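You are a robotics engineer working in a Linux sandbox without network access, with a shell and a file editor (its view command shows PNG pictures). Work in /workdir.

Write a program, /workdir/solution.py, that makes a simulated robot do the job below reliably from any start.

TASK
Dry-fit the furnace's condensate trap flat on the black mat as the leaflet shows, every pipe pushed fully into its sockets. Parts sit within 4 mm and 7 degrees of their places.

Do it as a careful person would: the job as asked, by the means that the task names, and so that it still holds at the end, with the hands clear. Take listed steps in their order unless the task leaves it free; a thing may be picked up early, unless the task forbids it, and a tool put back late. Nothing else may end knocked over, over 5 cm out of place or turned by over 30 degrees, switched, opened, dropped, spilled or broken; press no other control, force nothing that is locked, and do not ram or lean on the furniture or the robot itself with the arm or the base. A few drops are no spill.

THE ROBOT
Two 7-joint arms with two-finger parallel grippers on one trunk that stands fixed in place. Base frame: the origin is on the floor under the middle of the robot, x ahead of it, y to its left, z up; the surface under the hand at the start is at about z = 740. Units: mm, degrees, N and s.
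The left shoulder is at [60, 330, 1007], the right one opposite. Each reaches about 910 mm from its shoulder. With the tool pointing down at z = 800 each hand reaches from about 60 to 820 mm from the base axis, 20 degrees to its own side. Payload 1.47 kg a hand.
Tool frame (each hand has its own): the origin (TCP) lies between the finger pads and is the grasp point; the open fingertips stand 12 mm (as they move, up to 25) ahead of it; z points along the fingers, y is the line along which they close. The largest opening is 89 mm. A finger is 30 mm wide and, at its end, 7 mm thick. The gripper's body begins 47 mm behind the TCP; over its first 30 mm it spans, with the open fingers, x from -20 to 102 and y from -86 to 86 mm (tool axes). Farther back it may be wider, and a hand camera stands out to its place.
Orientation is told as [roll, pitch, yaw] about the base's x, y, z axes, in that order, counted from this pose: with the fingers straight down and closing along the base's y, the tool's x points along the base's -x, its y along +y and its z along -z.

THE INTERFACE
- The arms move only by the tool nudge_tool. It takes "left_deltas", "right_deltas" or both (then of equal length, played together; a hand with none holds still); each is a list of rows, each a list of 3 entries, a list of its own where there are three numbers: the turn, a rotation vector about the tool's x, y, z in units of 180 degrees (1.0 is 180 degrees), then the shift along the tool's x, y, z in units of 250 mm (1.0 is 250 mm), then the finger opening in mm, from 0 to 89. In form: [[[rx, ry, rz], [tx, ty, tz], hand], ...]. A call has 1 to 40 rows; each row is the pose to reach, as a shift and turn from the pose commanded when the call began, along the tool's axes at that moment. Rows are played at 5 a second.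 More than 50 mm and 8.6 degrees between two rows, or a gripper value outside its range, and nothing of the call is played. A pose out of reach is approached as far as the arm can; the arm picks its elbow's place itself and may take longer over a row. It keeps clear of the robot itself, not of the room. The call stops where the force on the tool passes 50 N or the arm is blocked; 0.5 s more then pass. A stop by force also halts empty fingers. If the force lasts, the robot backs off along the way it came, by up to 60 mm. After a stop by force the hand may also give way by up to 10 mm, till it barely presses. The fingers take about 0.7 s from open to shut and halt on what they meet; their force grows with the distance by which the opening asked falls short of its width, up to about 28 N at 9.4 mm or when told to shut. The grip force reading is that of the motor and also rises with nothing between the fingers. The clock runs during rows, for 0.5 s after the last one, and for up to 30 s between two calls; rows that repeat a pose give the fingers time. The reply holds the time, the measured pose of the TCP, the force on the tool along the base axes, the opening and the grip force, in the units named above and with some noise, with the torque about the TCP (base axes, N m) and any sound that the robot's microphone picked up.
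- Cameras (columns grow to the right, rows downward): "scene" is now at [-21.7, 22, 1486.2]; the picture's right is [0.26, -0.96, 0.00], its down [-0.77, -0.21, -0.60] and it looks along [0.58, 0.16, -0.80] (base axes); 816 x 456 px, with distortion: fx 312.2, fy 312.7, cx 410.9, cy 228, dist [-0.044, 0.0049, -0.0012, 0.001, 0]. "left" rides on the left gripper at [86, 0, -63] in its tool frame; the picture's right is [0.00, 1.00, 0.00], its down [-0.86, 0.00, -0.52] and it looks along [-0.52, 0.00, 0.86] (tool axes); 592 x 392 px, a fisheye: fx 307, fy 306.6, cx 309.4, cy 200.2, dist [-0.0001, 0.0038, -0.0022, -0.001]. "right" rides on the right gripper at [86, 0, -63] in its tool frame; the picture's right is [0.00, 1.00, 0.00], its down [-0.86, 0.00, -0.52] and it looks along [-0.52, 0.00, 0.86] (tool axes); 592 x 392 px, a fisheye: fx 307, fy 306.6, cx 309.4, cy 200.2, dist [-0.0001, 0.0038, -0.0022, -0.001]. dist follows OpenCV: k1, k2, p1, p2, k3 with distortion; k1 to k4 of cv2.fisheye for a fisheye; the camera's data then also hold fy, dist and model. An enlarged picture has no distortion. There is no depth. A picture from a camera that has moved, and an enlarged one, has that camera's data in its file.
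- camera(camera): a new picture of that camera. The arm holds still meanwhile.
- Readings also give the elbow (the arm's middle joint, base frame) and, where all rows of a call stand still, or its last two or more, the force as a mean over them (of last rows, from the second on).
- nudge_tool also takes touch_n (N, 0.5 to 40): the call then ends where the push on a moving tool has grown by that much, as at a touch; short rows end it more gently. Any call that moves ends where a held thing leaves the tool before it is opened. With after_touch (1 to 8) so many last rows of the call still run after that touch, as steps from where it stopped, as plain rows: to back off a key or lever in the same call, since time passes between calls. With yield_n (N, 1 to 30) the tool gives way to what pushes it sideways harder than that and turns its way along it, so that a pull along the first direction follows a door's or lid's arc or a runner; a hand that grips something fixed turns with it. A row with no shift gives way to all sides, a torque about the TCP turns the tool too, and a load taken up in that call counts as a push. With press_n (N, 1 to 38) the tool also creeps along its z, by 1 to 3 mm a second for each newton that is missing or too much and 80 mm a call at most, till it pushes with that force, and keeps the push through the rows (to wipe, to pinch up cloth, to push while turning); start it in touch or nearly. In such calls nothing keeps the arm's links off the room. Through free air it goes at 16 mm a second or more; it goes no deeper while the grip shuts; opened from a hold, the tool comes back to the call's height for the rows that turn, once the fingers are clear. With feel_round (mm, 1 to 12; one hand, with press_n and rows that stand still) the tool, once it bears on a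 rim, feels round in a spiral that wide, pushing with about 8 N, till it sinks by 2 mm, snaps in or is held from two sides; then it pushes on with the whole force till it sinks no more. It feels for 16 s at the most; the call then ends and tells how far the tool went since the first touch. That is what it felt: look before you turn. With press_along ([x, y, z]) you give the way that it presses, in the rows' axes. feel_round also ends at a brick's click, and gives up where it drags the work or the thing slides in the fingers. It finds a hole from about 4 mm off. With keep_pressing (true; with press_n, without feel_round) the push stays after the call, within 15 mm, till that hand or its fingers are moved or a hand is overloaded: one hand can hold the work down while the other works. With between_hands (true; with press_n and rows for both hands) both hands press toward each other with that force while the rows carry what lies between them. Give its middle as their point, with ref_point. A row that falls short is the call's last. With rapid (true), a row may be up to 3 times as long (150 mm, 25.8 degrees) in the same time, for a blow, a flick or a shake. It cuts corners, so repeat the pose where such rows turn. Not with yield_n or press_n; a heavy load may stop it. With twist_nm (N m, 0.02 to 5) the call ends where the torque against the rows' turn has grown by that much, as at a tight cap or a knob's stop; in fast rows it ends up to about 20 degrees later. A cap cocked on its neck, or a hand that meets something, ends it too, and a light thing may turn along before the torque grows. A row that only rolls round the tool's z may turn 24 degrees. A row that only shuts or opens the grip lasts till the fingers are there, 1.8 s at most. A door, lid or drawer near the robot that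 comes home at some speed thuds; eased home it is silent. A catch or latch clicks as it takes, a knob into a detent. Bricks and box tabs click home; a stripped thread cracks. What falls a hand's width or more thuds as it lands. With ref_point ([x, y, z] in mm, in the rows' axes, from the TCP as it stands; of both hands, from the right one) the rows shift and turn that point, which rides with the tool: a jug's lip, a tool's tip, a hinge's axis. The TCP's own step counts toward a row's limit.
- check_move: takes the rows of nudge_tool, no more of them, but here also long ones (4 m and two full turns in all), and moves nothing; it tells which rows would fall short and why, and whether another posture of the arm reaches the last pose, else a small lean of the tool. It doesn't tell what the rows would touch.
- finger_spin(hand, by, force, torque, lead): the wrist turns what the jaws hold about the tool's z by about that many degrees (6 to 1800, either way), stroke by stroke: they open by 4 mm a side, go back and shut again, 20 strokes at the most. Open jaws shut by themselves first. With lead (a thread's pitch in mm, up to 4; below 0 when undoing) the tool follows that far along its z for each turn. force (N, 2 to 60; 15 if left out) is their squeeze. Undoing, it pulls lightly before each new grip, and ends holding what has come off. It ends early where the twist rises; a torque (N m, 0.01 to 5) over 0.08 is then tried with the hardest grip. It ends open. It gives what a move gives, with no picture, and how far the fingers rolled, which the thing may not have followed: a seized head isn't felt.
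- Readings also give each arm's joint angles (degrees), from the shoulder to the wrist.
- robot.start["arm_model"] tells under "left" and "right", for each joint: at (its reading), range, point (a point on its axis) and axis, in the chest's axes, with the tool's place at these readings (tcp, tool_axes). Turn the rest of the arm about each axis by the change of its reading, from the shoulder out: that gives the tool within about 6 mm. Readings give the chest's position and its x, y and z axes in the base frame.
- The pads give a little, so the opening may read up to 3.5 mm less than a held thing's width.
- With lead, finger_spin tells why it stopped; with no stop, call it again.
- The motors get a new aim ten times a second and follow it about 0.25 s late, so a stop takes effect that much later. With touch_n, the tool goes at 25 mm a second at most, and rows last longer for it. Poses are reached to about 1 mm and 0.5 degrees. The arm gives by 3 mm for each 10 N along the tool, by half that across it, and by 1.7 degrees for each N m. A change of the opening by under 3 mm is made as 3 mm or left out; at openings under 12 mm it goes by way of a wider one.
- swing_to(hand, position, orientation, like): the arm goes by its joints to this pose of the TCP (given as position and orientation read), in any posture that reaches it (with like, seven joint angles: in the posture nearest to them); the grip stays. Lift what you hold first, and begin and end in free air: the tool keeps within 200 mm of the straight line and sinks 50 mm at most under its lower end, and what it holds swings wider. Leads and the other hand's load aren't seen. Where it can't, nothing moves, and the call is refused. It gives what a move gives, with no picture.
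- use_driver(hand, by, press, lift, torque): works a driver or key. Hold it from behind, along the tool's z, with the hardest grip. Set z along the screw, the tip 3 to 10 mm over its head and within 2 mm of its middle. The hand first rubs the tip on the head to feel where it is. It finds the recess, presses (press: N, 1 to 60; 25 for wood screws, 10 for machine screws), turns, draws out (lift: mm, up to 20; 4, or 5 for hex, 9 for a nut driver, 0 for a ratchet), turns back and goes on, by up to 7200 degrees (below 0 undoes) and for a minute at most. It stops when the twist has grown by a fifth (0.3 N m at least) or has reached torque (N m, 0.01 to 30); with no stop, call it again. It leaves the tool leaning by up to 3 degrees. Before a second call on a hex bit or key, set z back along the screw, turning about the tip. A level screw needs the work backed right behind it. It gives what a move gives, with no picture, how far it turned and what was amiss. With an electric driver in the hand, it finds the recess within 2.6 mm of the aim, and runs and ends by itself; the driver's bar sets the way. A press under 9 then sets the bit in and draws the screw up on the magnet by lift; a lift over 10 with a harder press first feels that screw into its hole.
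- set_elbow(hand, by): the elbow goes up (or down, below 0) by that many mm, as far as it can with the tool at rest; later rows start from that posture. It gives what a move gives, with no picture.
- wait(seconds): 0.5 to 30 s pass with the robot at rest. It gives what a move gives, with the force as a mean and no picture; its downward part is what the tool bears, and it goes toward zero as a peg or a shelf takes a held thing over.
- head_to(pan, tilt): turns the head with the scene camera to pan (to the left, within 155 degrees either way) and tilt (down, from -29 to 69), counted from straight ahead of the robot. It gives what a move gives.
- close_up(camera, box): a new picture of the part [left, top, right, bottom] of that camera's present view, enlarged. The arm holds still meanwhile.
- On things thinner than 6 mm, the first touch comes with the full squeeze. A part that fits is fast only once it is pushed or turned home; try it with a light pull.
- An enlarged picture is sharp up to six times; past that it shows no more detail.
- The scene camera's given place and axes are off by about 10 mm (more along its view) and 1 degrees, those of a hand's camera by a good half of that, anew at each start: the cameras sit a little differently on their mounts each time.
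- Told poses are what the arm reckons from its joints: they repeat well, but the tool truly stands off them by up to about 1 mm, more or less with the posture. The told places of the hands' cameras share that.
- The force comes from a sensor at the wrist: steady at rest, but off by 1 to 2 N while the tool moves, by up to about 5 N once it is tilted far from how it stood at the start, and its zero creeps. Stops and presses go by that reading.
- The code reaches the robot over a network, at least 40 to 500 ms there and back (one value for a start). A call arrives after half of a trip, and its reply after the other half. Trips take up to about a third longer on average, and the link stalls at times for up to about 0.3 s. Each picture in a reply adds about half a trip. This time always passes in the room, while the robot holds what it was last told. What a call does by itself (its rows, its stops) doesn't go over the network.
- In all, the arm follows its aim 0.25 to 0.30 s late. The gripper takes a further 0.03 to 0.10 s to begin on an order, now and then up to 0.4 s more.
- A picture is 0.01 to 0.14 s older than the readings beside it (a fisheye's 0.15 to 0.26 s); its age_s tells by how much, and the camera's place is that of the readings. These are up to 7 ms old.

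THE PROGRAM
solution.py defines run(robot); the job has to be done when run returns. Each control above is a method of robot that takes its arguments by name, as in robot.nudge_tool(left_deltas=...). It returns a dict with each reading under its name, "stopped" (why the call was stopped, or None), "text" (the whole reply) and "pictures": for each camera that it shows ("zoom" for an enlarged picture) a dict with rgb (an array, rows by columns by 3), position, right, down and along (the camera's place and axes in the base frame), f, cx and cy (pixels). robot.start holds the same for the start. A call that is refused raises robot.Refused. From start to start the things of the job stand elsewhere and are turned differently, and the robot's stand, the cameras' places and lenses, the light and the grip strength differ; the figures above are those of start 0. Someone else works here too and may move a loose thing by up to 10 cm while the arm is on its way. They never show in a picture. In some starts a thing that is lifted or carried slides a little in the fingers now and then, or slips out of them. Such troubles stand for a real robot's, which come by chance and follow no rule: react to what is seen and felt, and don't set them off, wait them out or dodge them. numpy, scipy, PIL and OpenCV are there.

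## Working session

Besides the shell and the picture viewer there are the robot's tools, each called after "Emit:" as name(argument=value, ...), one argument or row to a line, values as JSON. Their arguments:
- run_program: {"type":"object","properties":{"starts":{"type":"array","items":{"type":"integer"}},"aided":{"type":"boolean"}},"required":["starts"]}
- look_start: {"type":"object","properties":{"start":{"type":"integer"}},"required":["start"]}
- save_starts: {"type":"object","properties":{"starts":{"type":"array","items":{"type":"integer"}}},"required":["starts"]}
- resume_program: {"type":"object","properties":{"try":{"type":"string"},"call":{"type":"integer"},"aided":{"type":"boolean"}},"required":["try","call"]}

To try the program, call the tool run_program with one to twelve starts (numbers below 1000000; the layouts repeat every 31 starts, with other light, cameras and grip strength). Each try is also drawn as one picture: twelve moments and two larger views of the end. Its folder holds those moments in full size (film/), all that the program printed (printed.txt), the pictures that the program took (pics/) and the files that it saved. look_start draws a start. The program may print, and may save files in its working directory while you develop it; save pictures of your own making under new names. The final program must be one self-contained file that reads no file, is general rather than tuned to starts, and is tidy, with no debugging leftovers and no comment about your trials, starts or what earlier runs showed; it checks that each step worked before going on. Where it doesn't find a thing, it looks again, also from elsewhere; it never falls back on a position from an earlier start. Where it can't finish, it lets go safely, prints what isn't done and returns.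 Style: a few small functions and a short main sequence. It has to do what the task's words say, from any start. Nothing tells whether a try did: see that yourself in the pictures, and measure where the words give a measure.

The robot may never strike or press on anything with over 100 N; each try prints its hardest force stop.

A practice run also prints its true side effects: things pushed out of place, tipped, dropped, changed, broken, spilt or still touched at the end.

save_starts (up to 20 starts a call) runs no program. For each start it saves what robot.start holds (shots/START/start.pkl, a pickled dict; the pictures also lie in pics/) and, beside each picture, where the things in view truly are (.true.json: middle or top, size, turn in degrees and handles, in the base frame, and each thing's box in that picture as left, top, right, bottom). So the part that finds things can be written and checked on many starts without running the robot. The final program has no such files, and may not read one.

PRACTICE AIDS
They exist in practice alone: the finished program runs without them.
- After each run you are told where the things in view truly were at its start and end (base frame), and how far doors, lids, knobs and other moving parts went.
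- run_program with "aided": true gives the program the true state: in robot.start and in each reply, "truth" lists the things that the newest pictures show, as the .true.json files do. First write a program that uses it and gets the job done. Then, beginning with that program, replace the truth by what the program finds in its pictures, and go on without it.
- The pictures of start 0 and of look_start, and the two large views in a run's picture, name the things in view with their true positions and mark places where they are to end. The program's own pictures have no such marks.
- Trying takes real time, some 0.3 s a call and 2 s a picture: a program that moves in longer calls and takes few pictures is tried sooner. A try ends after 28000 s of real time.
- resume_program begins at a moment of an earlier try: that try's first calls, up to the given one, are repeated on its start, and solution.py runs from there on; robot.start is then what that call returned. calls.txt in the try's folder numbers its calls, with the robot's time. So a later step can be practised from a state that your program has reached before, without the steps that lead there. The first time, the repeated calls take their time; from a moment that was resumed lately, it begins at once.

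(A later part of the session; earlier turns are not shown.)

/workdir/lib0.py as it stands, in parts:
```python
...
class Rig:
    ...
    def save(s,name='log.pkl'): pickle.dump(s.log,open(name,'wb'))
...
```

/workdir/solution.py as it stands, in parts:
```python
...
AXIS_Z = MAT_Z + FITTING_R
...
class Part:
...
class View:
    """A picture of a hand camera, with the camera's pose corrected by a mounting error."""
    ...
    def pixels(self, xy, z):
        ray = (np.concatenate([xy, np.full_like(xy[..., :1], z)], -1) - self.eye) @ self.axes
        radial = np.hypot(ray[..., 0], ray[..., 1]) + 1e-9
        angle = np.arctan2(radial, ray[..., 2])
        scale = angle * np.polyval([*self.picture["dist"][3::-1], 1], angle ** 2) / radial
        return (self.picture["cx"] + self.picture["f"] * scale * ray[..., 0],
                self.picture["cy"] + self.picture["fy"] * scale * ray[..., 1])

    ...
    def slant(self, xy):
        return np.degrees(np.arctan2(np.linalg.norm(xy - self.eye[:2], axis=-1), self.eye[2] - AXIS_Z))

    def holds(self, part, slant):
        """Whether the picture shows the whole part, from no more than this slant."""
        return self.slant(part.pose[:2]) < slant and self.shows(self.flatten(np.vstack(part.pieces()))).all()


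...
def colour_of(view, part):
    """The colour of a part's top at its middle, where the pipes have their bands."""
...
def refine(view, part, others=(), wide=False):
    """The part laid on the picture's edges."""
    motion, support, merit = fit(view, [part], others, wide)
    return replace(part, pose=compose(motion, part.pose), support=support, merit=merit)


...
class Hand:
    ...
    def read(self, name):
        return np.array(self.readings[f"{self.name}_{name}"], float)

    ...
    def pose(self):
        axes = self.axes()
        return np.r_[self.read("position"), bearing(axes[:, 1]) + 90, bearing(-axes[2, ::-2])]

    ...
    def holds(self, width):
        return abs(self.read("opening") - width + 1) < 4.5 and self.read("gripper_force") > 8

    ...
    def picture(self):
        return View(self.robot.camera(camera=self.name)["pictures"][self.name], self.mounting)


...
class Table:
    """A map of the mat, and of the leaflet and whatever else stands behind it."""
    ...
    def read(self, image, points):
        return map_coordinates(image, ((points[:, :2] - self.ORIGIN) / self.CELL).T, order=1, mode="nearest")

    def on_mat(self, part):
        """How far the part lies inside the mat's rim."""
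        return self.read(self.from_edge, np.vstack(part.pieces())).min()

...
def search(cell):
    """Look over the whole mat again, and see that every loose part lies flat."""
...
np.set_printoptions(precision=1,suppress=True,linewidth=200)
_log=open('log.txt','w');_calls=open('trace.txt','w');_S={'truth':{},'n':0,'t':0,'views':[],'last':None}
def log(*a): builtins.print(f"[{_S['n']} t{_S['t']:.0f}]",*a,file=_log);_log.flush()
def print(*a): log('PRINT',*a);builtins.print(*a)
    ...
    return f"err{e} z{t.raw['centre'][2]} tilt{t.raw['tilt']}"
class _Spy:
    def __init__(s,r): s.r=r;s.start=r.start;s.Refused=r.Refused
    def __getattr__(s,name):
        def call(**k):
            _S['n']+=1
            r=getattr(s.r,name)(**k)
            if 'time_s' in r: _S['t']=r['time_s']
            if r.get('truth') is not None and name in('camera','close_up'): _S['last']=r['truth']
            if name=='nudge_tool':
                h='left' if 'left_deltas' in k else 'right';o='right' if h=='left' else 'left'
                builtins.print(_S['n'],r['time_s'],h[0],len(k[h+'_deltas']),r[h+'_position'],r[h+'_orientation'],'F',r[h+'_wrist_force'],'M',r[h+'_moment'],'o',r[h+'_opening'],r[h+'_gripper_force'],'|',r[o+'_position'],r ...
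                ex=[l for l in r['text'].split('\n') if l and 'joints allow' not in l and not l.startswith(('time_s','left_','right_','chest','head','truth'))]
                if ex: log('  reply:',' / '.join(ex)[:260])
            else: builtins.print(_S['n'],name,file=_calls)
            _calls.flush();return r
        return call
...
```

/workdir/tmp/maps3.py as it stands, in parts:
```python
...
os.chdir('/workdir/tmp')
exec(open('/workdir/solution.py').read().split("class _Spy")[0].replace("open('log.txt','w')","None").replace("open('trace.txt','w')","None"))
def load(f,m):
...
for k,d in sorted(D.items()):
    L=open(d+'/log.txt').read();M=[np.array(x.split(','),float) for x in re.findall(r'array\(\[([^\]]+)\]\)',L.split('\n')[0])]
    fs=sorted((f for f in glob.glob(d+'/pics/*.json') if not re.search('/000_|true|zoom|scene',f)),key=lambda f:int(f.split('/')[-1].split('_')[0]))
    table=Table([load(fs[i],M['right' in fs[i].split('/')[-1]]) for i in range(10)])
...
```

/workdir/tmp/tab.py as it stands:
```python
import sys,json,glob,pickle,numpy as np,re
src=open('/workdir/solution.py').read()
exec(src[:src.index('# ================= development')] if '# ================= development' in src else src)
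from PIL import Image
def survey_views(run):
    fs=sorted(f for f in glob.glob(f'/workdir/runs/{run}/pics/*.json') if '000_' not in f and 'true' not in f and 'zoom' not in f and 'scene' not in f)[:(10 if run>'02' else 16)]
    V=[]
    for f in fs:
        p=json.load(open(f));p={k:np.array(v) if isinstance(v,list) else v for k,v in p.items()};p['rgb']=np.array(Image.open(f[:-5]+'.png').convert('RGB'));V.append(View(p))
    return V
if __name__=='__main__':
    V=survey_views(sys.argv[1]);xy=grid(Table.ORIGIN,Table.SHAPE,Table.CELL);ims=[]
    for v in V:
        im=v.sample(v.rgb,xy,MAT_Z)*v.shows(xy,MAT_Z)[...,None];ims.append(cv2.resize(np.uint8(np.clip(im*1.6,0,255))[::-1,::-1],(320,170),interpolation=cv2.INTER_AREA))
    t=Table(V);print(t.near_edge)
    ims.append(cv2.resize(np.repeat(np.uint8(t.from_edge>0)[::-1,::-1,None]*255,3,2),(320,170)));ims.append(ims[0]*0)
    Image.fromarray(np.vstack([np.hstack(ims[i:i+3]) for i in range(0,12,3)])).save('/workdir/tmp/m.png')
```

Emit:
run_program(
  starts=[1,10,11,14,33,34,35,36,38,40,43,46],
  aided=true,
)

```text
start 1: the program ran to its end; ended at 2152 s after 1014 calls; force stops 0; side effects: none; picture: runs/031_start1/film.png
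truly, at the start (base frame, mm): grey trap tee middle [493.0, -104.0, 757.0], turned 136.0 degrees; long drain pipe middle [452.0, 472.0, 753.0], turned -73.0 degrees; trap elbow middle [455.0, 15.0, 757.0], turned 121.0 degrees; short drain pipe middle [524.0, 268.0, 753.0], turned -96.0 degrees; trap elbow middle [398.0, -343.0, 757.0], turned -157.0 degrees; medium drain pipe middle [480.0, 398.0, 753.0], turned -75.0 degrees; white trap tee middle [577.0, -451.0, 757.0], turned -130.0 degrees; medium drain pipe middle [430.0, 273.0, 753.0], turned -95.0 degrees; short drain pipe middle [619.0, 355.0, 753.0], turned -101.0 degrees; hose barb middle [518.0, -301.0, 757.0], turned -85.0 degrees; short drain pipe middle [714.0, 435.0, 753.0], turned -56.0 degrees; cleanout cap middle [588.0, -232.0, 757.0], turned -70.0 degrees; short drain pipe middle [704.0, 235.0, 753.0], turned 12.0 degrees; threaded adapter middle [590.0, -321.0, 757.0], turned -60.0 degrees; leaflet middle [773.0, -31.0, 873.0], turned -89.0 degrees
truly, at the end (base frame, mm): grey trap tee middle [543.0, 58.0, 757.0], turned 91.0 degrees; long drain pipe middle [461.0, 47.0, 756.0], turned -89.0 degrees; trap elbow middle [388.0, 36.0, 757.0], turned -89.0 degrees; short drain pipe middle [380.0, -2.0, 756.0], turned -178.0 degrees; trap elbow middle [390.0, -39.0, 757.0], turned 0.0 degrees; medium drain pipe middle [568.0, -46.0, 755.0], turned 91.0 degrees; white trap tee middle [505.0, -56.0, 757.0], turned -89.0 degrees; medium drain pipe middle [442.0, -48.0, 756.0], turned -88.0 degrees; short drain pipe middle [543.0, 96.0, 756.0], turned 179.0 degrees; hose barb middle [506.0, -129.0, 757.0], turned 90.0 degrees; short drain pipe middle [591.0, 49.0, 756.0], turned 90.0 degrees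; cleanout cap middle [614.0, 49.0, 757.0], turned -90.0 degrees; short drain pipe middle [505.0, -94.0, 756.0], turned -179.0 degrees; threaded adapter middle [544.0, 130.0, 757.0], turned 83.0 degrees

start 10: the program ran to its end; ended at 2571 s after 1107 calls; force stops 0; side effects: none; picture: runs/031_start10/film.png
truly, at the start (base frame, mm): grey trap tee middle [391.0, -100.0, 757.0], turned -76.0 degrees; long drain pipe middle [504.0, 359.0, 753.0], turned -77.0 degrees; trap elbow middle [583.0, -227.0, 757.0], turned -15.0 degrees; short drain pipe middle [606.0, 67.0, 753.0], turned -88.0 degrees; trap elbow middle [446.0, -244.0, 757.0], turned -146.0 degrees; medium drain pipe middle [404.0, 236.0, 753.0], turned -89.0 degrees; white trap tee middle [495.0, -65.0, 757.0], turned 77.0 degrees; medium drain pipe middle [435.0, 91.0, 753.0], turned -92.0 degrees; short drain pipe middle [607.0, 259.0, 753.0], turned -55.0 degrees; hose barb middle [454.0, -393.0, 757.0], turned -89.0 degrees; short drain pipe middle [508.0, 203.0, 753.0], turned -118.0 degrees; cleanout cap middle [639.0, -296.0, 757.0], turned -68.0 degrees; short drain pipe middle [643.0, 178.0, 753.0], turned 2.0 degrees; threaded adapter middle [740.0, -388.0, 757.0], turned -112.0 degrees
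truly, at the end (base frame, mm): grey trap tee middle [538.0, 61.0, 757.0], turned 89.0 degrees; long drain pipe middle [456.0, 52.0, 756.0], turned -91.0 degrees; trap elbow middle [383.0, -33.0, 757.0], turned 0.0 degrees; short drain pipe middle [586.0, 50.0, 756.0], turned -90.0 degrees; trap elbow middle [383.0, 42.0, 757.0], turned -89.0 degrees; medium drain pipe middle [435.0, -42.0, 756.0], turned -90.0 degrees; white trap tee middle [497.0, -52.0, 757.0], turned -90.0 degrees; medium drain pipe middle [560.0, -43.0, 755.0], turned 90.0 degrees; short drain pipe middle [539.0, 98.0, 756.0], turned -1.0 degrees; hose barb middle [497.0, -126.0, 757.0], turned 93.0 degrees; short drain pipe middle [374.0, 5.0, 756.0], turned 180.0 degrees; cleanout cap middle [609.0, 51.0, 757.0], turned -90.0 degrees; short drain pipe middle [497.0, -90.0, 756.0], turned -5.0 degrees; threaded adapter middle [540.0, 132.0, 757.0], turned 88.0 degrees

start 11: the program ran to its end; ended at 2209 s after 1078 calls; force stops 0; side effects: none; picture: runs/031_start11/film.png
truly, at the start (base frame, mm): grey trap tee middle [683.0, 31.0, 757.0], turned 69.0 degrees; long drain pipe middle [479.0, 364.0, 753.0], turned -88.0 degrees; trap elbow middle [717.0, -139.0, 757.0], turned -153.0 degrees; short drain pipe middle [652.0, 165.0, 753.0], turned -52.0 degrees; trap elbow middle [603.0, -278.0, 757.0], turned 91.0 degrees; medium drain pipe middle [550.0, 311.0, 753.0], turned -88.0 degrees; white trap tee middle [481.0, -62.0, 757.0], turned -138.0 degrees; medium drain pipe middle [555.0, 207.0, 753.0], turned -114.0 degrees; short drain pipe middle [648.0, 273.0, 753.0], turned -81.0 degrees; hose barb middle [496.0, -327.0, 757.0], turned -123.0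 degrees; short drain pipe middle [671.0, 398.0, 753.0], turned -110.0 degrees; cleanout cap middle [747.0, -245.0, 757.0], turned -94.0 degrees; short drain pipe middle [774.0, 153.0, 753.0], turned 14.0 degrees; threaded adapter middle [637.0, -404.0, 757.0], turned -112.0 degrees
truly, at the end (base frame, mm): grey trap tee middle [595.0, 58.0, 757.0], turned 93.0 degrees; long drain pipe middle [513.0, 44.0, 756.0], turned 93.0 degrees; trap elbow middle [441.0, 32.0, 757.0], turned -88.0 degrees; short drain pipe middle [433.0, -6.0, 756.0], turned 2.0 degrees; trap elbow middle [444.0, -43.0, 757.0], turned 2.0 degrees; medium drain pipe middle [622.0, -45.0, 755.0], turned -88.0 degrees; white trap tee middle [560.0, -57.0, 757.0], turned -87.0 degrees; medium drain pipe middle [497.0, -50.0, 756.0], turned -88.0 degrees; short drain pipe middle [593.0, 95.0, 756.0], turned -177.0 degrees; hose barb middle [563.0, -130.0, 757.0], turned 96.0 degrees; short drain pipe middle [643.0, 50.0, 756.0], turned -87.0 degrees; cleanout cap middle [666.0, 52.0, 757.0], turned -87.0 degrees; short drain pipe middle [561.0, -95.0, 756.0], turned -176.0 degrees; threaded adapter middle [591.0, 129.0, 757.0], turned 99.0 degrees

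start 14: the program ran to its end; ended at 2216 s after 1049 calls; force stops 0; side effects: none; picture: runs/031_start14/film.png
truly, at the start (base frame, mm): grey trap tee middle [587.0, 56.0, 757.0], turned -96.0 degrees; long drain pipe middle [417.0, 380.0, 753.0], turned -93.0 degrees; trap elbow middle [478.0, 83.0, 757.0], turned 140.0 degrees; short drain pipe middle [499.0, 165.0, 753.0], turned -104.0 degrees; trap elbow middle [602.0, -146.0, 757.0], turned 103.0 degrees; medium drain pipe middle [422.0, 298.0, 753.0], turned -91.0 degrees; white trap tee middle [594.0, -28.0, 757.0], turned 114.0 degrees; medium drain pipe middle [360.0, 233.0, 753.0], turned -112.0 degrees; short drain pipe middle [558.0, 273.0, 753.0], turned -79.0 degrees; hose barb middle [449.0, -328.0, 757.0], turned -54.0 degrees; short drain pipe middle [609.0, 411.0, 753.0], turned -89.0 degrees; cleanout cap middle [526.0, -162.0, 757.0], turned -54.0 degrees; short drain pipe middle [614.0, 173.0, 753.0], turned 7.0 degrees; threaded adapter middle [539.0, -260.0, 757.0], turned -91.0 degrees
truly, at the end (base frame, mm): grey trap tee middle [518.0, 60.0, 757.0], turned 89.0 degrees; long drain pipe middle [436.0, 53.0, 756.0], turned -91.0 degrees; trap elbow middle [360.0, -30.0, 757.0], turned -2.0 degrees; short drain pipe middle [352.0, 8.0, 756.0], turned 177.0 degrees; trap elbow middle [363.0, 45.0, 757.0], turned -92.0 degrees; medium drain pipe middle [537.0, -44.0, 755.0], turned -92.0 degrees; white trap tee middle [474.0, -52.0, 757.0], turned -92.0 degrees; medium drain pipe middle [412.0, -41.0, 756.0], turned -91.0 degrees; short drain pipe middle [520.0, 98.0, 756.0], turned 177.0 degrees; hose barb middle [472.0, -124.0, 757.0], turned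 87.0 degrees; short drain pipe middle [565.0, 49.0, 756.0], turned -91.0 degrees; cleanout cap middle [588.0, 49.0, 757.0], turned -91.0 degrees; short drain pipe middle [472.0, -89.0, 756.0], turned 178.0 degrees; threaded adapter middle [521.0, 132.0, 757.0], turned 84.0 degrees

start 33: the program ran to its end; ended at 2047 s after 935 calls; force stops 0; side effects: none; picture: runs/031_start33/film.png
truly, at the start (base frame, mm): grey trap tee middle [514.0, -33.0, 757.0], turned -14.0 degrees; long drain pipe middle [459.0, 397.0, 753.0], turned -84.0 degrees; trap elbow middle [474.0, -154.0, 757.0], turned -118.0 degrees; short drain pipe middle [608.0, 244.0, 753.0], turned -105.0 degrees; trap elbow middle [606.0, -473.0, 757.0], turned 42.0 degrees; medium drain pipe middle [442.0, 347.0, 753.0], turned -87.0 degrees; white trap tee middle [606.0, -161.0, 757.0], turned -180.0 degrees; medium drain pipe middle [510.0, 154.0, 753.0], turned -104.0 degrees; short drain pipe middle [503.0, 238.0, 753.0], turned -99.0 degrees; hose barb middle [583.0, -387.0, 757.0], turned -56.0 degrees; short drain pipe middle [670.0, 354.0, 753.0], turned -98.0 degrees; cleanout cap middle [589.0, -308.0, 757.0], turned -104.0 degrees; short drain pipe middle [749.0, 222.0, 753.0], turned 7.0 degrees; threaded adapter middle [516.0, -255.0, 757.0], turned -94.0 degrees
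truly, at the end (base frame, mm): grey trap tee middle [549.0, 54.0, 757.0], turned 90.0 degrees; long drain pipe middle [467.0, 44.0, 756.0], turned -90.0 degrees; trap elbow middle [395.0, 34.0, 757.0], turned -90.0 degrees; short drain pipe middle [509.0, -97.0, 756.0], turned 180.0 degrees; trap elbow middle [394.0, -41.0, 757.0], turned -1.0 degrees; medium drain pipe middle [572.0, -50.0, 755.0], turned -90.0 degrees; white trap tee middle [509.0, -60.0, 757.0], turned -90.0 degrees; medium drain pipe middle [447.0, -51.0, 756.0], turned -89.0 degrees; short drain pipe middle [385.0, -4.0, 756.0], turned 179.0 degrees; hose barb middle [509.0, -132.0, 757.0], turned 87.0 degrees; short drain pipe middle [596.0, 45.0, 756.0], turned -90.0 degrees; cleanout cap middle [620.0, 45.0, 757.0], turned -90.0 degrees; short drain pipe middle [549.0, 92.0, 756.0], turned -1.0 degrees; threaded adapter middle [549.0, 127.0, 757.0], turned 84.0 degrees

start 34: the program ran to its end; ended at 2678 s after 1118 calls; force stops 0; side effects: none; picture: runs/031_start34/film.png
truly, at the start (base frame, mm): grey trap tee middle [735.0, 57.0, 757.0], turned -12.0 degrees; long drain pipe middle [598.0, 527.0, 753.0], turned -106.0 degrees; trap elbow middle [537.0, 133.0, 757.0], turned 16.0 degrees; short drain pipe middle [715.0, 355.0, 753.0], turned -111.0 degrees; trap elbow middle [649.0, -34.0, 757.0], turned -104.0 degrees; medium drain pipe middle [494.0, 402.0, 753.0], turned -64.0 degrees; white trap tee middle [618.0, -392.0, 757.0], turned -155.0 degrees; medium drain pipe middle [618.0, 286.0, 753.0], turned -64.0 degrees; short drain pipe middle [713.0, 422.0, 753.0], turned -92.0 degrees; hose barb middle [626.0, -191.0, 757.0], turned -70.0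 degrees; short drain pipe middle [609.0, 424.0, 753.0], turned -109.0 degrees; cleanout cap middle [809.0, -64.0, 757.0], turned -125.0 degrees; short drain pipe middle [722.0, 277.0, 753.0], turned 18.0 degrees; threaded adapter middle [830.0, -201.0, 757.0], turned -77.0 degrees
truly, at the end (base frame, mm): grey trap tee middle [644.0, 55.0, 757.0], turned 89.0 degrees; long drain pipe middle [561.0, 47.0, 756.0], turned -91.0 degrees; trap elbow middle [489.0, 38.0, 757.0], turned -91.0 degrees; short drain pipe middle [600.0, -95.0, 756.0], turned 179.0 degrees; trap elbow middle [487.0, -37.0, 757.0], turned 0.0 degrees; medium drain pipe middle [665.0, -49.0, 755.0], turned -91.0 degrees; white trap tee middle [601.0, -57.0, 757.0], turned -91.0 degrees; medium drain pipe middle [539.0, -47.0, 756.0], turned -90.0 degrees; short drain pipe middle [691.0, 45.0, 756.0], turned -91.0 degrees; hose barb middle [600.0, -130.0, 757.0], turned 84.0 degrees; short drain pipe middle [645.0, 93.0, 756.0], turned 178.0 degrees; cleanout cap middle [715.0, 44.0, 757.0], turned -90.0 degrees; short drain pipe middle [478.0, 0.0, 756.0], turned 178.0 degrees; threaded adapter middle [646.0, 127.0, 757.0], turned -1.0 degrees

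start 35: the program ran to its end; ended at 2502 s after 1039 calls; force stops 0; side effects: none; picture: runs/031_start35/film.png
truly, at the start (base frame, mm): grey trap tee middle [737.0, -203.0, 757.0], turned 149.0 degrees; long drain pipe middle [412.0, 459.0, 753.0], turned -93.0 degrees; trap elbow middle [694.0, -33.0, 757.0], turned -100.0 degrees; short drain pipe middle [574.0, 338.0, 753.0], turned -97.0 degrees; trap elbow middle [525.0, -138.0, 757.0], turned 97.0 degrees; medium drain pipe middle [492.0, 402.0, 753.0], turned -103.0 degrees; white trap tee middle [593.0, 101.0, 757.0], turned 74.0 degrees; medium drain pipe middle [571.0, 263.0, 753.0], turned -63.0 degrees; short drain pipe middle [610.0, 394.0, 753.0], turned -108.0 degrees; hose barb middle [442.0, -297.0, 757.0], turned -108.0 degrees; short drain pipe middle [708.0, 481.0, 753.0], turned -108.0 degrees; cleanout cap middle [612.0, -159.0, 757.0], turned -89.0 degrees; short drain pipe middle [662.0, 311.0, 753.0], turned 12.0 degrees; threaded adapter middle [522.0, -209.0, 757.0], turned -118.0 degrees
truly, at the end (base frame, mm): grey trap tee middle [551.0, 58.0, 757.0], turned 92.0 degrees; long drain pipe middle [470.0, 46.0, 756.0], turned -88.0 degrees; trap elbow middle [399.0, -40.0, 757.0], turned 2.0 degrees; short drain pipe middle [388.0, -3.0, 756.0], turned -179.0 degrees; trap elbow middle [397.0, 35.0, 757.0], turned -89.0 degrees; medium drain pipe middle [576.0, -44.0, 755.0], turned -88.0 degrees; white trap tee middle [514.0, -56.0, 757.0], turned -88.0 degrees; medium drain pipe middle [451.0, -48.0, 756.0], turned -88.0 degrees; short drain pipe middle [549.0, 96.0, 756.0], turned -176.0 degrees; hose barb middle [517.0, -128.0, 757.0],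 turned 99.0 degrees; short drain pipe middle [599.0, 50.0, 756.0], turned -88.0 degrees; cleanout cap middle [622.0, 51.0, 757.0], turned -88.0 degrees; short drain pipe middle [516.0, -93.0, 756.0], turned 1.0 degrees; threaded adapter middle [547.0, 130.0, 757.0], turned 111.0 degrees

start 36: the program ran to its end; ended at 1998 s after 935 calls; force stops 0; side effects: none; picture: runs/031_start36/film.png
truly, at the start (base frame, mm): grey trap tee middle [662.0, 73.0, 757.0], turned -61.0 degrees; long drain pipe middle [377.0, 459.0, 753.0], turned -76.0 degrees; trap elbow middle [388.0, -36.0, 757.0], turned 102.0 degrees; short drain pipe middle [489.0, 176.0, 753.0], turned -68.0 degrees; trap elbow middle [405.0, -402.0, 757.0], turned -175.0 degrees; medium drain pipe middle [448.0, 360.0, 753.0], turned -98.0 degrees; white trap tee middle [522.0, 56.0, 757.0], turned 134.0 degrees; medium drain pipe middle [426.0, 281.0, 753.0], turned -108.0 degrees; short drain pipe middle [547.0, 258.0, 753.0], turned -74.0 degrees; hose barb middle [431.0, -202.0, 757.0], turned -76.0 degrees; short drain pipe middle [637.0, 423.0, 753.0], turned -111.0 degrees; cleanout cap middle [613.0, -175.0, 757.0], turned -55.0 degrees; short drain pipe middle [548.0, 349.0, 753.0], turned -26.0 degrees; threaded adapter middle [603.0, -327.0, 757.0], turned -94.0 degrees; leaflet middle [826.0, 12.0, 873.0], turned -90.0 degrees
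truly, at the end (base frame, mm): grey trap tee middle [521.0, 50.0, 757.0], turned 90.0 degrees; long drain pipe middle [438.0, 42.0, 756.0], turned -91.0 degrees; trap elbow middle [365.0, 33.0, 757.0], turned -90.0 degrees; short drain pipe middle [355.0, -5.0, 756.0], turned -179.0 degrees; trap elbow middle [366.0, -42.0, 757.0], turned 0.0 degrees; medium drain pipe middle [543.0, -54.0, 755.0], turned -92.0 degrees; white trap tee middle [480.0, -62.0, 757.0], turned -91.0 degrees; medium drain pipe middle [418.0, -52.0, 756.0], turned -90.0 degrees; short drain pipe middle [479.0, -100.0, 756.0], turned 179.0 degrees; hose barb middle [478.0, -135.0, 757.0], turned 88.0 degrees; short drain pipe middle [568.0, 40.0, 756.0], turned -90.0 degrees; cleanout cap middle [591.0, 40.0, 757.0], turned -90.0 degrees; short drain pipe middle [521.0, 89.0, 756.0], turned 0.0 degrees; threaded adapter middle [522.0, 123.0, 757.0], turned 91.0 degrees

start 38: the program ran to its end; ended at 3692 s after 1271 calls; force stops 0; side effects: none; picture: runs/031_start38/film.png
truly, at the start (base frame, mm): grey trap tee middle [636.0, 218.0, 757.0], turned -120.0 degrees; long drain pipe middle [597.0, 553.0, 753.0], turned -100.0 degrees; trap elbow middle [645.0, 108.0, 757.0], turned -24.0 degrees; short drain pipe middle [729.0, 277.0, 753.0], turned -86.0 degrees; trap elbow middle [560.0, -313.0, 757.0], turned 170.0 degrees; medium drain pipe middle [554.0, 466.0, 753.0], turned -107.0 degrees; white trap tee middle [636.0, -10.0, 757.0], turned 31.0 degrees; medium drain pipe middle [526.0, 333.0, 753.0], turned -112.0 degrees; short drain pipe middle [670.0, 402.0, 753.0], turned -125.0 degrees; hose barb middle [663.0, -226.0, 757.0], turned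 -87.0 degrees; short drain pipe middle [833.0, 529.0, 753.0], turned -76.0 degrees; cleanout cap middle [768.0, -6.0, 757.0], turned -106.0 degrees; short drain pipe middle [794.0, 370.0, 753.0], turned -20.0 degrees; threaded adapter middle [653.0, -111.0, 757.0], turned -63.0 degrees
truly, at the end (base frame, mm): grey trap tee middle [647.0, 55.0, 757.0], turned 92.0 degrees; long drain pipe middle [565.0, 43.0, 756.0], turned -89.0 degrees; trap elbow middle [493.0, 31.0, 757.0], turned -89.0 degrees; short drain pipe middle [484.0, -7.0, 756.0], turned -178.0 degrees; trap elbow middle [495.0, -44.0, 757.0], turned 2.0 degrees; medium drain pipe middle [672.0, -46.0, 755.0], turned -88.0 degrees; white trap tee middle [610.0, -59.0, 757.0], turned -88.0 degrees; medium drain pipe middle [548.0, -52.0, 756.0], turned -87.0 degrees; short drain pipe middle [646.0, 93.0, 756.0], turned -178.0 degrees; hose barb middle [663.0, -226.0, 757.0], turned -87.0 degrees; short drain pipe middle [833.0, 529.0, 753.0], turned -76.0 degrees; cleanout cap middle [757.0, -190.0, 757.0], turned -105.0 degrees; short drain pipe middle [612.0, -102.0, 755.0], turned 38.0 degrees; threaded adapter middle [717.0, -286.0, 757.0], turned -153.0 degrees
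Not done: the short pipe is not to be seen. Still to fit: short pipe, adapter, cap, barb.

start 40: the program ran to its end; ended at 1929 s after 979 calls; force stops 0; side effects: none; picture: runs/031_start40/film.png
truly, at the start (base frame, mm): grey trap tee middle [587.0, 241.0, 757.0], turned -143.0 degrees; long drain pipe middle [657.0, 533.0, 753.0], turned -98.0 degrees; trap elbow middle [507.0, -123.0, 757.0], turned 114.0 degrees; short drain pipe middle [697.0, 281.0, 753.0], turned -110.0 degrees; trap elbow middle [596.0, -366.0, 757.0], turned 45.0 degrees; medium drain pipe middle [527.0, 403.0, 753.0], turned -98.0 degrees; white trap tee middle [689.0, 7.0, 757.0], turned 78.0 degrees; medium drain pipe middle [576.0, 329.0, 753.0], turned -82.0 degrees; short drain pipe middle [706.0, 345.0, 753.0], turned -65.0 degrees; hose barb middle [626.0, -233.0, 757.0], turned -121.0 degrees; short drain pipe middle [672.0, 412.0, 753.0], turned -82.0 degrees; cleanout cap middle [770.0, -162.0, 757.0], turned -113.0 degrees; short drain pipe middle [809.0, 346.0, 753.0], turned 34.0 degrees; threaded adapter middle [719.0, -297.0, 757.0], turned -109.0 degrees
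truly, at the end (base frame, mm): grey trap tee middle [643.0, 52.0, 757.0], turned 91.0 degrees; long drain pipe middle [561.0, 40.0, 756.0], turned -89.0 degrees; trap elbow middle [489.0, 29.0, 757.0], turned -89.0 degrees; short drain pipe middle [479.0, -9.0, 756.0], turned 180.0 degrees; trap elbow middle [489.0, -46.0, 757.0], turned 1.0 degrees; medium drain pipe middle [667.0, -52.0, 755.0], turned -90.0 degrees; white trap tee middle [604.0, -63.0, 757.0], turned -89.0 degrees; medium drain pipe middle [542.0, -55.0, 756.0], turned -88.0 degrees; short drain pipe middle [605.0, -101.0, 756.0], turned -179.0 degrees; hose barb middle [605.0, -136.0, 757.0], turned 89.0 degrees; short drain pipe middle [691.0, 43.0, 756.0], turned -88.0 degrees; cleanout cap middle [714.0, 44.0, 757.0], turned -88.0 degrees; short drain pipe middle [643.0, 90.0, 756.0], turned -10.0 degrees; threaded adapter middle [643.0, 125.0, 757.0], turned 83.0 degrees

start 43: the program ran to its end; ended at 2269 s after 1069 calls; force stops 0; side effects: none; picture: runs/031_start43/film.png
truly, at the start (base frame, mm): grey trap tee middle [683.0, 51.0, 757.0], turned -161.0 degrees; long drain pipe middle [533.0, 410.0, 753.0], turned -83.0 degrees; trap elbow middle [565.0, -458.0, 757.0], turned 111.0 degrees; short drain pipe middle [697.0, 253.0, 753.0], turned -107.0 degrees; trap elbow middle [726.0, -125.0, 757.0], turned 52.0 degrees; medium drain pipe middle [548.0, 350.0, 753.0], turned -92.0 degrees; white trap tee middle [591.0, -160.0, 757.0], turned 8.0 degrees; medium drain pipe middle [582.0, 288.0, 753.0], turned -87.0 degrees; short drain pipe middle [686.0, 312.0, 753.0], turned -88.0 degrees; hose barb middle [625.0, -369.0, 757.0], turned -116.0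 degrees; short drain pipe middle [792.0, 422.0, 753.0], turned -64.0 degrees; cleanout cap middle [778.0, -260.0, 757.0], turned -115.0 degrees; short drain pipe middle [753.0, 339.0, 753.0], turned 7.0 degrees; threaded adapter middle [671.0, -267.0, 757.0], turned -67.0 degrees
truly, at the end (base frame, mm): grey trap tee middle [639.0, 59.0, 757.0], turned 91.0 degrees; long drain pipe middle [557.0, 48.0, 756.0], turned -89.0 degrees; trap elbow middle [484.0, -38.0, 757.0], turned 0.0 degrees; short drain pipe middle [475.0, -1.0, 756.0], turned 180.0 degrees; trap elbow middle [484.0, 37.0, 757.0], turned -88.0 degrees; medium drain pipe middle [663.0, -44.0, 755.0], turned -88.0 degrees; white trap tee middle [599.0, -55.0, 757.0], turned -89.0 degrees; medium drain pipe middle [537.0, -47.0, 756.0], turned -88.0 degrees; short drain pipe middle [600.0, -93.0, 756.0], turned -179.0 degrees; hose barb middle [601.0, -128.0, 757.0], turned 91.0 degrees; short drain pipe middle [686.0, 50.0, 756.0], turned -89.0 degrees; cleanout cap middle [709.0, 50.0, 757.0], turned -89.0 degrees; short drain pipe middle [639.0, 96.0, 756.0], turned 2.0 degrees; threaded adapter middle [638.0, 130.0, 757.0], turned 86.0 degrees

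start 46: the program ran to its end; ended at 1909 s after 964 calls; force stops 0; side effects: none; picture: runs/031_start46/film.png
truly, at the start (base frame, mm): grey trap tee middle [492.0, 213.0, 757.0], turned 115.0 degrees; long drain pipe middle [516.0, 530.0, 753.0], turned -96.0 degrees; trap elbow middle [513.0, -97.0, 757.0], turned -4.0 degrees; short drain pipe middle [631.0, 248.0, 753.0], turned -91.0 degrees; trap elbow middle [460.0, -262.0, 757.0], turned -106.0 degrees; medium drain pipe middle [475.0, 444.0, 753.0], turned -55.0 degrees; white trap tee middle [470.0, 5.0, 757.0], turned 71.0 degrees; medium drain pipe middle [486.0, 319.0, 753.0], turned -93.0 degrees; short drain pipe middle [619.0, 326.0, 753.0], turned -63.0 degrees; hose barb middle [556.0, -333.0, 757.0], turned -98.0 degrees; short drain pipe middle [583.0, 463.0, 753.0], turned -90.0 degrees; cleanout cap middle [636.0, -99.0, 757.0], turned -129.0 degrees; short drain pipe middle [769.0, 344.0, 753.0], turned 17.0 degrees; threaded adapter middle [612.0, -297.0, 757.0], turned -86.0 degrees
truly, at the end (base frame, mm): grey trap tee middle [550.0, 49.0, 757.0], turned 92.0 degrees; long drain pipe middle [468.0, 36.0, 756.0], turned -88.0 degrees; trap elbow middle [396.0, 24.0, 757.0], turned -88.0 degrees; short drain pipe middle [387.0, -14.0, 756.0], turned -179.0 degrees; trap elbow middle [398.0, -51.0, 757.0], turned 2.0 degrees; medium drain pipe middle [576.0, -53.0, 755.0], turned -88.0 degrees; white trap tee middle [513.0, -65.0, 757.0], turned -87.0 degrees; medium drain pipe middle [451.0, -59.0, 756.0], turned -87.0 degrees; short drain pipe middle [515.0, -103.0, 756.0], turned -177.0 degrees; hose barb middle [517.0, -138.0, 757.0], turned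 94.0 degrees; short drain pipe middle [597.0, 41.0, 756.0], turned -87.0 degrees; cleanout cap middle [620.0, 42.0, 757.0], turned -87.0 degrees; short drain pipe middle [548.0, 88.0, 756.0], turned 5.0 degrees; threaded adapter middle [547.0, 122.0, 757.0], turned 93.0 degrees
```

```bash
cd /workdir && export OMP_NUM_THREADS=1 && python3 tmp/gframe.py runs/031_start* 2>&1 | cut -c1-220; for k in 1 10 11 14 33 34 35 36 38 40 43 46; do echo "== $k"; grep "TROUBLE\|INSPECT\|LEVEL\|SHOVE\|survey" runs/031_start$k/log.txt | cut -c1-130 | uniq | head -30; done
```

```text
Traceback (most recent call last):
  File "/workdir/tmp/gframe.py", line 17, in <module>
    V=pickle.load(open(f'/workdir/runs/{run}/views.pkl','rb'));v=V[-1];trap=v['trap']
                  ~~~~^^^^^^^^^^^^^^^^^^^^^^^^^^^^^^^^^^^^^^^
FileNotFoundError: [Errno 2] No such file or directory: '/workdir/runs/runs/031_start1/views.pkl'
== 1
[39 t137] survey edge 327.5 14 parts [array([-2.7,  2.8,  5.6, -0.5,  0. , -0.1]), array([-0.6,  5.2,  5.1,  0.2, -0.1,  0.1])]
[887 t1870] INSPECT {0: 1.6, 4: 1.2, 8: 0.7, 11: 2.3, 12: 0.9, 13: 0.4}
[916 t1927] INSPECT {0: 5.1, 4: 1.8, 8: 0.6, 11: 1.5, 12: 1.7, 13: 0.5}
[933 t1964] INSPECT {0: 1.7, 4: 1.8, 8: 0.6, 11: 2.4, 12: 2.5, 13: 0.3}
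[961 t2032] INSPECT {0: 2.1, 4: 1.2, 8: 0.5, 11: 2.6, 12: 0.5, 13: 0.3}
[986 t2082] INSPECT {0: 3.9, 4: 1.3, 8: 0.5, 11: 0.5, 12: 0.6, 13: 0.3}
[1000 t2115] INSPECT {0: 2.6, 4: 1.2, 8: 0.4, 11: 1.1, 12: 0.6, 13: 0.2}
[1013 t2145] INSPECT {0: 0.7, 4: 1.2, 8: 0.3, 11: 1.1, 12: 1.8, 13: 0.2}
== 10
[40 t149] survey edge 327.5 14 parts [array([ 0.9,  3.3, -1.4, -0.3, -0.6,  0.4]), array([-0.6, -2. ,  4.8, -0.7,  0.3,  0.4])]
[45 t180] TROUBLE in carry the medium pipe has moved
[181 t504] TROUBLE in carry the right hand was stopped: stopped in row 4 (right hand): the held thing left the tool; the commanded
[588 t1405] TROUBLE in carry the left hand was stopped: stopped in row 1 (left hand): the held thing left the tool; the commanded 
[1050 t2431] INSPECT {0: 2.1, 4: 1.2, 8: 3.0, 11: 3.8, 12: 0.9, 13: 1.5}
[1071 t2479] INSPECT {0: 2.6, 4: 0.6, 8: 2.6, 11: 0.4, 12: 1.9, 13: 1.0}
[1084 t2512] INSPECT {0: 2.0, 4: 0.7, 8: 2.7, 11: 0.8, 12: 2.1, 13: 1.1}
[1106 t2563] INSPECT {0: 0.8, 4: 0.7, 8: 0.8, 11: 0.7, 12: 1.6, 13: 1.6}
== 11
[40 t140] survey edge 377.5 14 parts [array([ 1.3, -2.4, 13.7,  0.3,  0.5, -0.3]), array([-5.9,  1.2, -7. , -0.4,  0.5, -0.3])]
[79 t232] TROUBLE in push_home the long pipe has moved
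[104 t318] TROUBLE in measure the long pipe was not where it had been
[1054 t2154] INSPECT {0: 2.8, 4: 0.9, 8: 0.9, 11: 3.8, 12: 0.9, 13: 1.2}
[1077 t2202] INSPECT {0: 1.0, 4: 0.8, 8: 0.5, 11: 0.5, 12: 0.8, 13: 0.7}
== 14
[40 t143] survey edge 280.0 14 parts [array([ 0. ,  1.1,  2.9,  0.2,  0.6, -0. ]), array([  0. ,   2.9, -10.7,   0.5,   0.1,   0.5
[84 t243] TROUBLE in carry the right hand was stopped: stopped in row 8 (right hand): the held thing left the tool; the commanded 
[414 t910] TROUBLE in carry the left hand was stopped: stopped in row 4 (left hand): the held thing left the tool; the commanded p
[1048 t2209] INSPECT {0: 1.6, 4: 1.5, 8: 1.3, 11: 1.0, 12: 0.8, 13: 0.6}
== 33
[39 t145] survey edge 327.5 14 parts [array([-2.6, -1.1, -1.3, -0.1, -0.3,  0.3]), array([ 3.6,  2.5, -7.2, -0.4,  0.1, -0.2])]
[62 t212] TROUBLE in carry the long pipe has moved
[934 t2039] INSPECT {0: 0.3, 4: 0.9, 8: 0.9, 11: 1.5, 12: 0.4, 13: 0.4}
== 34
[40 t152] survey edge 427.5 14 parts [array([ 4.2, -1.6,  1. , -0.2,  0.9,  0.6]), array([ 8.5,  0.1,  3.2, -0. ,  0.1, -0.1])]
[61 t218] TROUBLE in carry the grey tee has moved
[95 t328] TROUBLE in carry the left hand was stopped: stopped in row 4 (left hand): the held thing left the tool; the commanded po
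[716 t1724] TROUBLE in carry the right hand was stopped: stopped in row 3 (right hand): the held thing left the tool; the commande
[1062 t2532] INSPECT {0: 2.2, 4: 1.6, 8: 1.5, 11: 2.1, 12: 1.0, 13: 1.0}
[1077 t2572] INSPECT {0: 1.6, 4: 1.5, 8: 1.7, 11: 2.4, 12: 1.4, 13: 0.8}
[1101 t2630] INSPECT {0: 2.8, 4: 1.3, 8: 1.6, 11: 0.6, 12: 1.6, 13: 0.9}
[1116 t2670] INSPECT {0: 1.4, 4: 1.4, 8: 1.4, 11: 0.4, 12: 1.4, 13: 1.0}
== 35
[40 t156] survey edge 327.5 14 parts [array([ 1.1,  1.7,  4.6, -0.2,  0.7,  0.5]), array([ 5.6,  1.9,  3.9,  0.3, -0. ,  0.4])]
[193 t521] TROUBLE in carry the left hand was stopped: stopped in row 5 (left hand): the held thing left the tool; the commanded p
[675 t1632] TROUBLE in push_home what the left hand holds has caught
[1038 t2494] INSPECT {0: 0.6, 4: 0.7, 8: 0.7, 11: 1.4, 12: 0.6, 13: 0.3}
== 36
[40 t144] survey edge 280.0 14 parts [array([ 3.3, -0.5, 13.2,  0.3,  0.2, -0.1]), array([ 3.5,  2.6,  8.7, -0.2, -0.1,  0.5])]
[921 t1956] INSPECT {0: 2.5, 4: 1.1, 8: 0.9, 11: 1.1, 12: 1.1, 13: 0.7}
[934 t1989] INSPECT {0: 0.9, 4: 1.2, 8: 0.7, 11: 1.4, 12: 1.2, 13: 0.6}
== 38
[39 t147] survey edge 427.5 14 parts [array([-9.4,  0.7,  4. , -0.4,  0.5, -0.2]), array([-2.5,  3.1, -3.5, -0.2,  0.2,  0. ])]
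[649 t1452] TROUBLE in join the short pipe is not to be seen
[693 t1611] TROUBLE in join the short pipe is not to be seen
[737 t1764] TROUBLE in join the short pipe is not to be seen
[781 t1925] TROUBLE in join the short pipe is not to be seen
[827 t2089] TROUBLE in join the short pipe is not to be seen
[871 t2250] TROUBLE in join the short pipe is not to be seen
[915 t2410] TROUBLE in join the short pipe is not to be seen
[959 t2571] TROUBLE in join the short pipe is not to be seen
[1005 t2735] TROUBLE in join the short pipe is not to be seen
[1049 t2896] TROUBLE in join the short pipe is not to be seen
[1093 t3052] TROUBLE in join the short pipe is not to be seen
[1137 t3209] TROUBLE in join the short pipe is not to be seen
[1182 t3372] TROUBLE in join the short pipe is not to be seen
[1227 t3533] TROUBLE in join the short pipe is not to be seen
[1271 t3692] TROUBLE in join the short pipe is not to be seen
== 40
[40 t140] survey edge 427.5 14 parts [array([ 1.8,  2.1, -3.8, -0.2, -0.4,  0.4]), array([ 0.6,  0.5, -0.7, -0.1, -0.2, -0.2])]
[499 t1000] TROUBLE in carry the left hand was stopped: stopped in row 4 (left hand): the held thing left the tool; the commanded 
[978 t1923] INSPECT {0: 1.1, 4: 1.4, 8: 1.0, 11: 2.0, 12: 1.3, 13: 0.8}
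== 43
[40 t144] survey edge 430.0 14 parts [array([-1.2, -1.3, -0.7, -0.5, -0.1, -0.3]), array([-12.9,   6.9,   8. ,  -0.2,   0.5,  -0.1
[571 t1211] TROUBLE in carry the left hand was stopped: stopped in row 5 (left hand): the held thing left the tool; the commanded 
[610 t1313] TROUBLE in carry the left hand was stopped: stopped in row 1 (left hand): the held thing left the tool; the commanded 
[1007 t2128] INSPECT {0: 2.9, 4: 1.6, 8: 1.6, 11: 1.3, 12: 1.6, 13: 1.9}
[1024 t2168] INSPECT {0: 2.1, 4: 1.3, 8: 1.3, 11: 1.6, 12: 2.4, 13: 1.9}
[1047 t2216] INSPECT {0: 1.2, 4: 1.3, 8: 1.3, 11: 2.2, 12: 0.6, 13: 1.1}
[1068 t2262] INSPECT {0: 0.8, 4: 1.0, 8: 1.1, 11: 0.9, 12: 1.5, 13: 0.8}
== 46
[39 t137] survey edge 327.5 14 parts [array([-3.1,  2.1,  3.4,  0.3,  0.5,  0.1]), array([-1.5,  3.2, -2.8,  0. ,  0.1,  0. ])]
[963 t1903] INSPECT {0: 0.4, 4: 1.0, 8: 1.0, 11: 1.4, 12: 0.4, 13: 0.5}
```

```bash
cd /workdir && export OMP_NUM_THREADS=1 && python3 tmp/gframe.py $(cd runs; ls -d 031_start*) 2>&1 | cut -c1-250; cat tmp/gframe.py; ls runs/031_start38/pics | head -30 | tr '\n' ' '
```

```text
031_start1 best 2.2 joint 1.5 | G yaw vs best: truth 0.2 seen 0.1 | G-frame: truth yaw 2.5 seen yaw 2.4 best yaw 2.3
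031_start10 best 1.3 joint 1.5 | G yaw vs best: truth -0.6 seen -0.2 | G-frame: truth yaw 3.1 seen yaw 2.0 best yaw 1.7
031_start11 best 1.2 joint 1.0 | G yaw vs best: truth 0.5 seen 0.3 | G-frame: truth yaw 2.3 seen yaw 1.8 best yaw 1.2
031_start14 best 1.4 joint 1.1 | G yaw vs best: truth 0.8 seen 0.3 | G-frame: truth yaw 3.5 seen yaw 2.3 best yaw 1.5
031_start33 best 2.1 joint 1.5 | G yaw vs best: truth -0.2 seen 0.0 | G-frame: truth yaw 2.2 seen yaw 2.2 best yaw 2.2
031_start34 best 1.5 joint 1.9 | G yaw vs best: truth 0.0 seen -0.2 | G-frame: truth yaw 1.6 seen yaw 2.0 best yaw 1.6
031_start35 best 1.7 joint 1.4 | G yaw vs best: truth 0.2 seen 0.2 | G-frame: truth yaw 2.1 seen yaw 2.1 best yaw 2.2
031_start36 best 1.7 joint 1.8 | G yaw vs best: truth 0.6 seen 0.3 | G-frame: truth yaw 3.0 seen yaw 2.3 best yaw 2.2
031_start38 best 336.6 joint 415.7 | G yaw vs best: truth 23.2 seen 23.0 | G-frame: truth yaw 418.1 seen yaw 418.0 best yaw 409.5
031_start40 best 3.1 joint 1.6 | G yaw vs best: truth 0.0 seen 0.3 | G-frame: truth yaw 2.5 seen yaw 2.7 best yaw 2.5
031_start43 best 1.6 joint 2.2 | G yaw vs best: truth 0.2 seen -0.1 | G-frame: truth yaw 2.5 seen yaw 2.3 best yaw 2.3
031_start46 best 1.9 joint 1.8 | G yaw vs best: truth -0.2 seen -0.3 | G-frame: truth yaw 2.3 seen yaw 2.3 best yaw 2.3
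"""gframe.py RUN... : true errors at the last look: best fit, joint by joint, and in the grey tee's frame (yaw from truth / from the last pictures)"""
import sys,pickle
sys.path.insert(0,'/workdir/tmp')
from tab import *
def true_parts(truth,trap):
    got={}
    for st in STEPS:
        w=seated(trap,st);key=st.kind.split()[0] if ' ' in st.kind else st.kind
        P=np.vstack(KINDS[st.kind].pieces)[:,:2];mid=(P.max(0)+P.min(0))/2
        C=[t for t in truth if key in t['name'] and st.kind.split()[-1] in t['name']]
        c=transform(w.pose,mid);t=min(C,key=lambda t:np.linalg.norm(np.array(t['centre'][:2])-c))
        yaw=w.pose[2]
        if 'tee' in st.kind or 'elbow' in st.kind: yaw+=(t['yaw']-yaw+45)%90-45
        got[st]=Part(st.kind,np.r_[np.array(t['centre'][:2])-transform(np.array([0,0,yaw]),mid),yaw])
    return got
for run in sys.argv[1:]:
    V=pickle.load(open(f'/workdir/runs/{run}/views.pkl','rb'));v=V[-1];trap=v['trap']
    got=true_parts(v['truth'],trap)
    best=least_squares(lambda tr:np.concatenate([offset(tr,s,p)[:2] for s,p in got.items()]),trap).x
    worst=lambda tr:max(np.hypot(*offset(tr,s,p)[:2]) for s,p in got.items())
    gf=lambda yaw:worst(np.r_[got[STEPS[0]].pose[:2],yaw])
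    view=View(v['picture'],v['mounting']);laid={STEPS[k]:Part(STEPS[k].kind,p,f) for k,p,f in v['laid']}
    G=refine(view,laid[STEPS[0]],[p for s,p in laid.items() if s!=STEPS[0]],True)
    rel=max(np.hypot(*offset(np.r_[best[:2]+got[host_of(s)].pose[:2]-seated(best,host_of(s)).pose[:2],best[2]],s,p)[:2]) for s,p in got.items() if host_of(s))
    print(run,'best %.1f joint %.1f | G yaw vs best: truth %.1f seen %.1f | G-frame: truth yaw %.1f seen yaw %.1f best yaw %.1f'%(worst(best),rel,got[STEPS[0]].pose[2]-90-best[2],G.pose[2]-90-best[2],gf(got[STEPS[0]].pose[2]-90),gf(G.pose[2]-90),gf(best[2])))
000_left.json 000_left.png 000_right.json 000_right.png 000_scene.json 000_scene.png 008_left.json 008_left.png 010_left.json 010_left.png 013_left.json 013_left.png 015_left.json 015_left.png 018_left.json 018_left.png 022_right.json 022_right.png 025_right.json 025_right.png 027_right.json 027_right.png 030_right.json 030_right.png 033_right.json 033_right.png 037_left.json 037_left.png 039_left.json 039_left.png 
```

```bash
cd /workdir && export OMP_NUM_THREADS=1 && cat > tmp/s38.py <<'E'
import sys,glob,pickle,json,re,os
from PIL import Image
os.chdir('/workdir/tmp')
exec(open('/workdir/solution.py').read().split("class _Spy")[0].replace("open('log.txt','w')","None").replace("open('trace.txt','w')","None"))
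def load(f,m):
    p=json.load(open(f));p={k:np.array(v) if isinstance(v,list) else v for k,v in p.items()};p['rgb']=np.array(Image.open(f[:-5]+'.png').convert('RGB'));return View(p,m)
d='/workdir/runs/031_start38'
L=open(d+'/log.txt').read();M=[np.array(x.split(','),float) for x in re.findall(r'array\(\[([^\]]+)\]\)',L.split('\n')[0])]
fs=sorted((f for f in glob.glob(d+'/pics/*.json') if not re.search('/000_|true|zoom|scene',f)),key=lambda f:int(f.split('/')[-1].split('_')[0]))
V=[load(fs[i],M['right' in fs[i].split('/')[-1]]) for i in range(10)]
p=Part('short pipe',np.array([833,529,14.]));ims=[]
T=Table(V);builtins.print('on_mat',T.on_mat(p))
for v in V[:5]:
    r=refine(v,p);builtins.print(v.eye,'slant %.1f'%v.slant(p.pose[:2]),v.holds(p,60),r.pose,'%.2f'%r.support,colour_of(v,r) if v.holds(p,60) else '')
    im=v.picture['rgb'].copy();c,w=v.pixels(p.pose[None,:2],AXIS_Z);cv2.circle(im,(int(c[0]),int(w[0])),25,(255,0,0),1);ims.append(im)
Image.fromarray(np.hstack(ims[:3])).save('m.png')
E
python3 tmp/s38.py
```

```text
on_mat 244.23329118208406
[ 569.7  429.9 1116.9] slant 38.0 True [834.8 529.2  14.3] 0.99 white
[ 571.1  229.8 1116.9] slant 47.8 False [833. 529.  14.] 0.00 
[ 558.5  290.6 1076.4] slant 48.7 False [833. 529.  14.] 0.00 
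[ 589.2  373.9 1077.4] slant 42.0 True [833.7 528.9  14.7] 0.95 white
[ 588.3   92.5 1115.9] slant 54.3 False [833. 529.  14.] 0.00 
```

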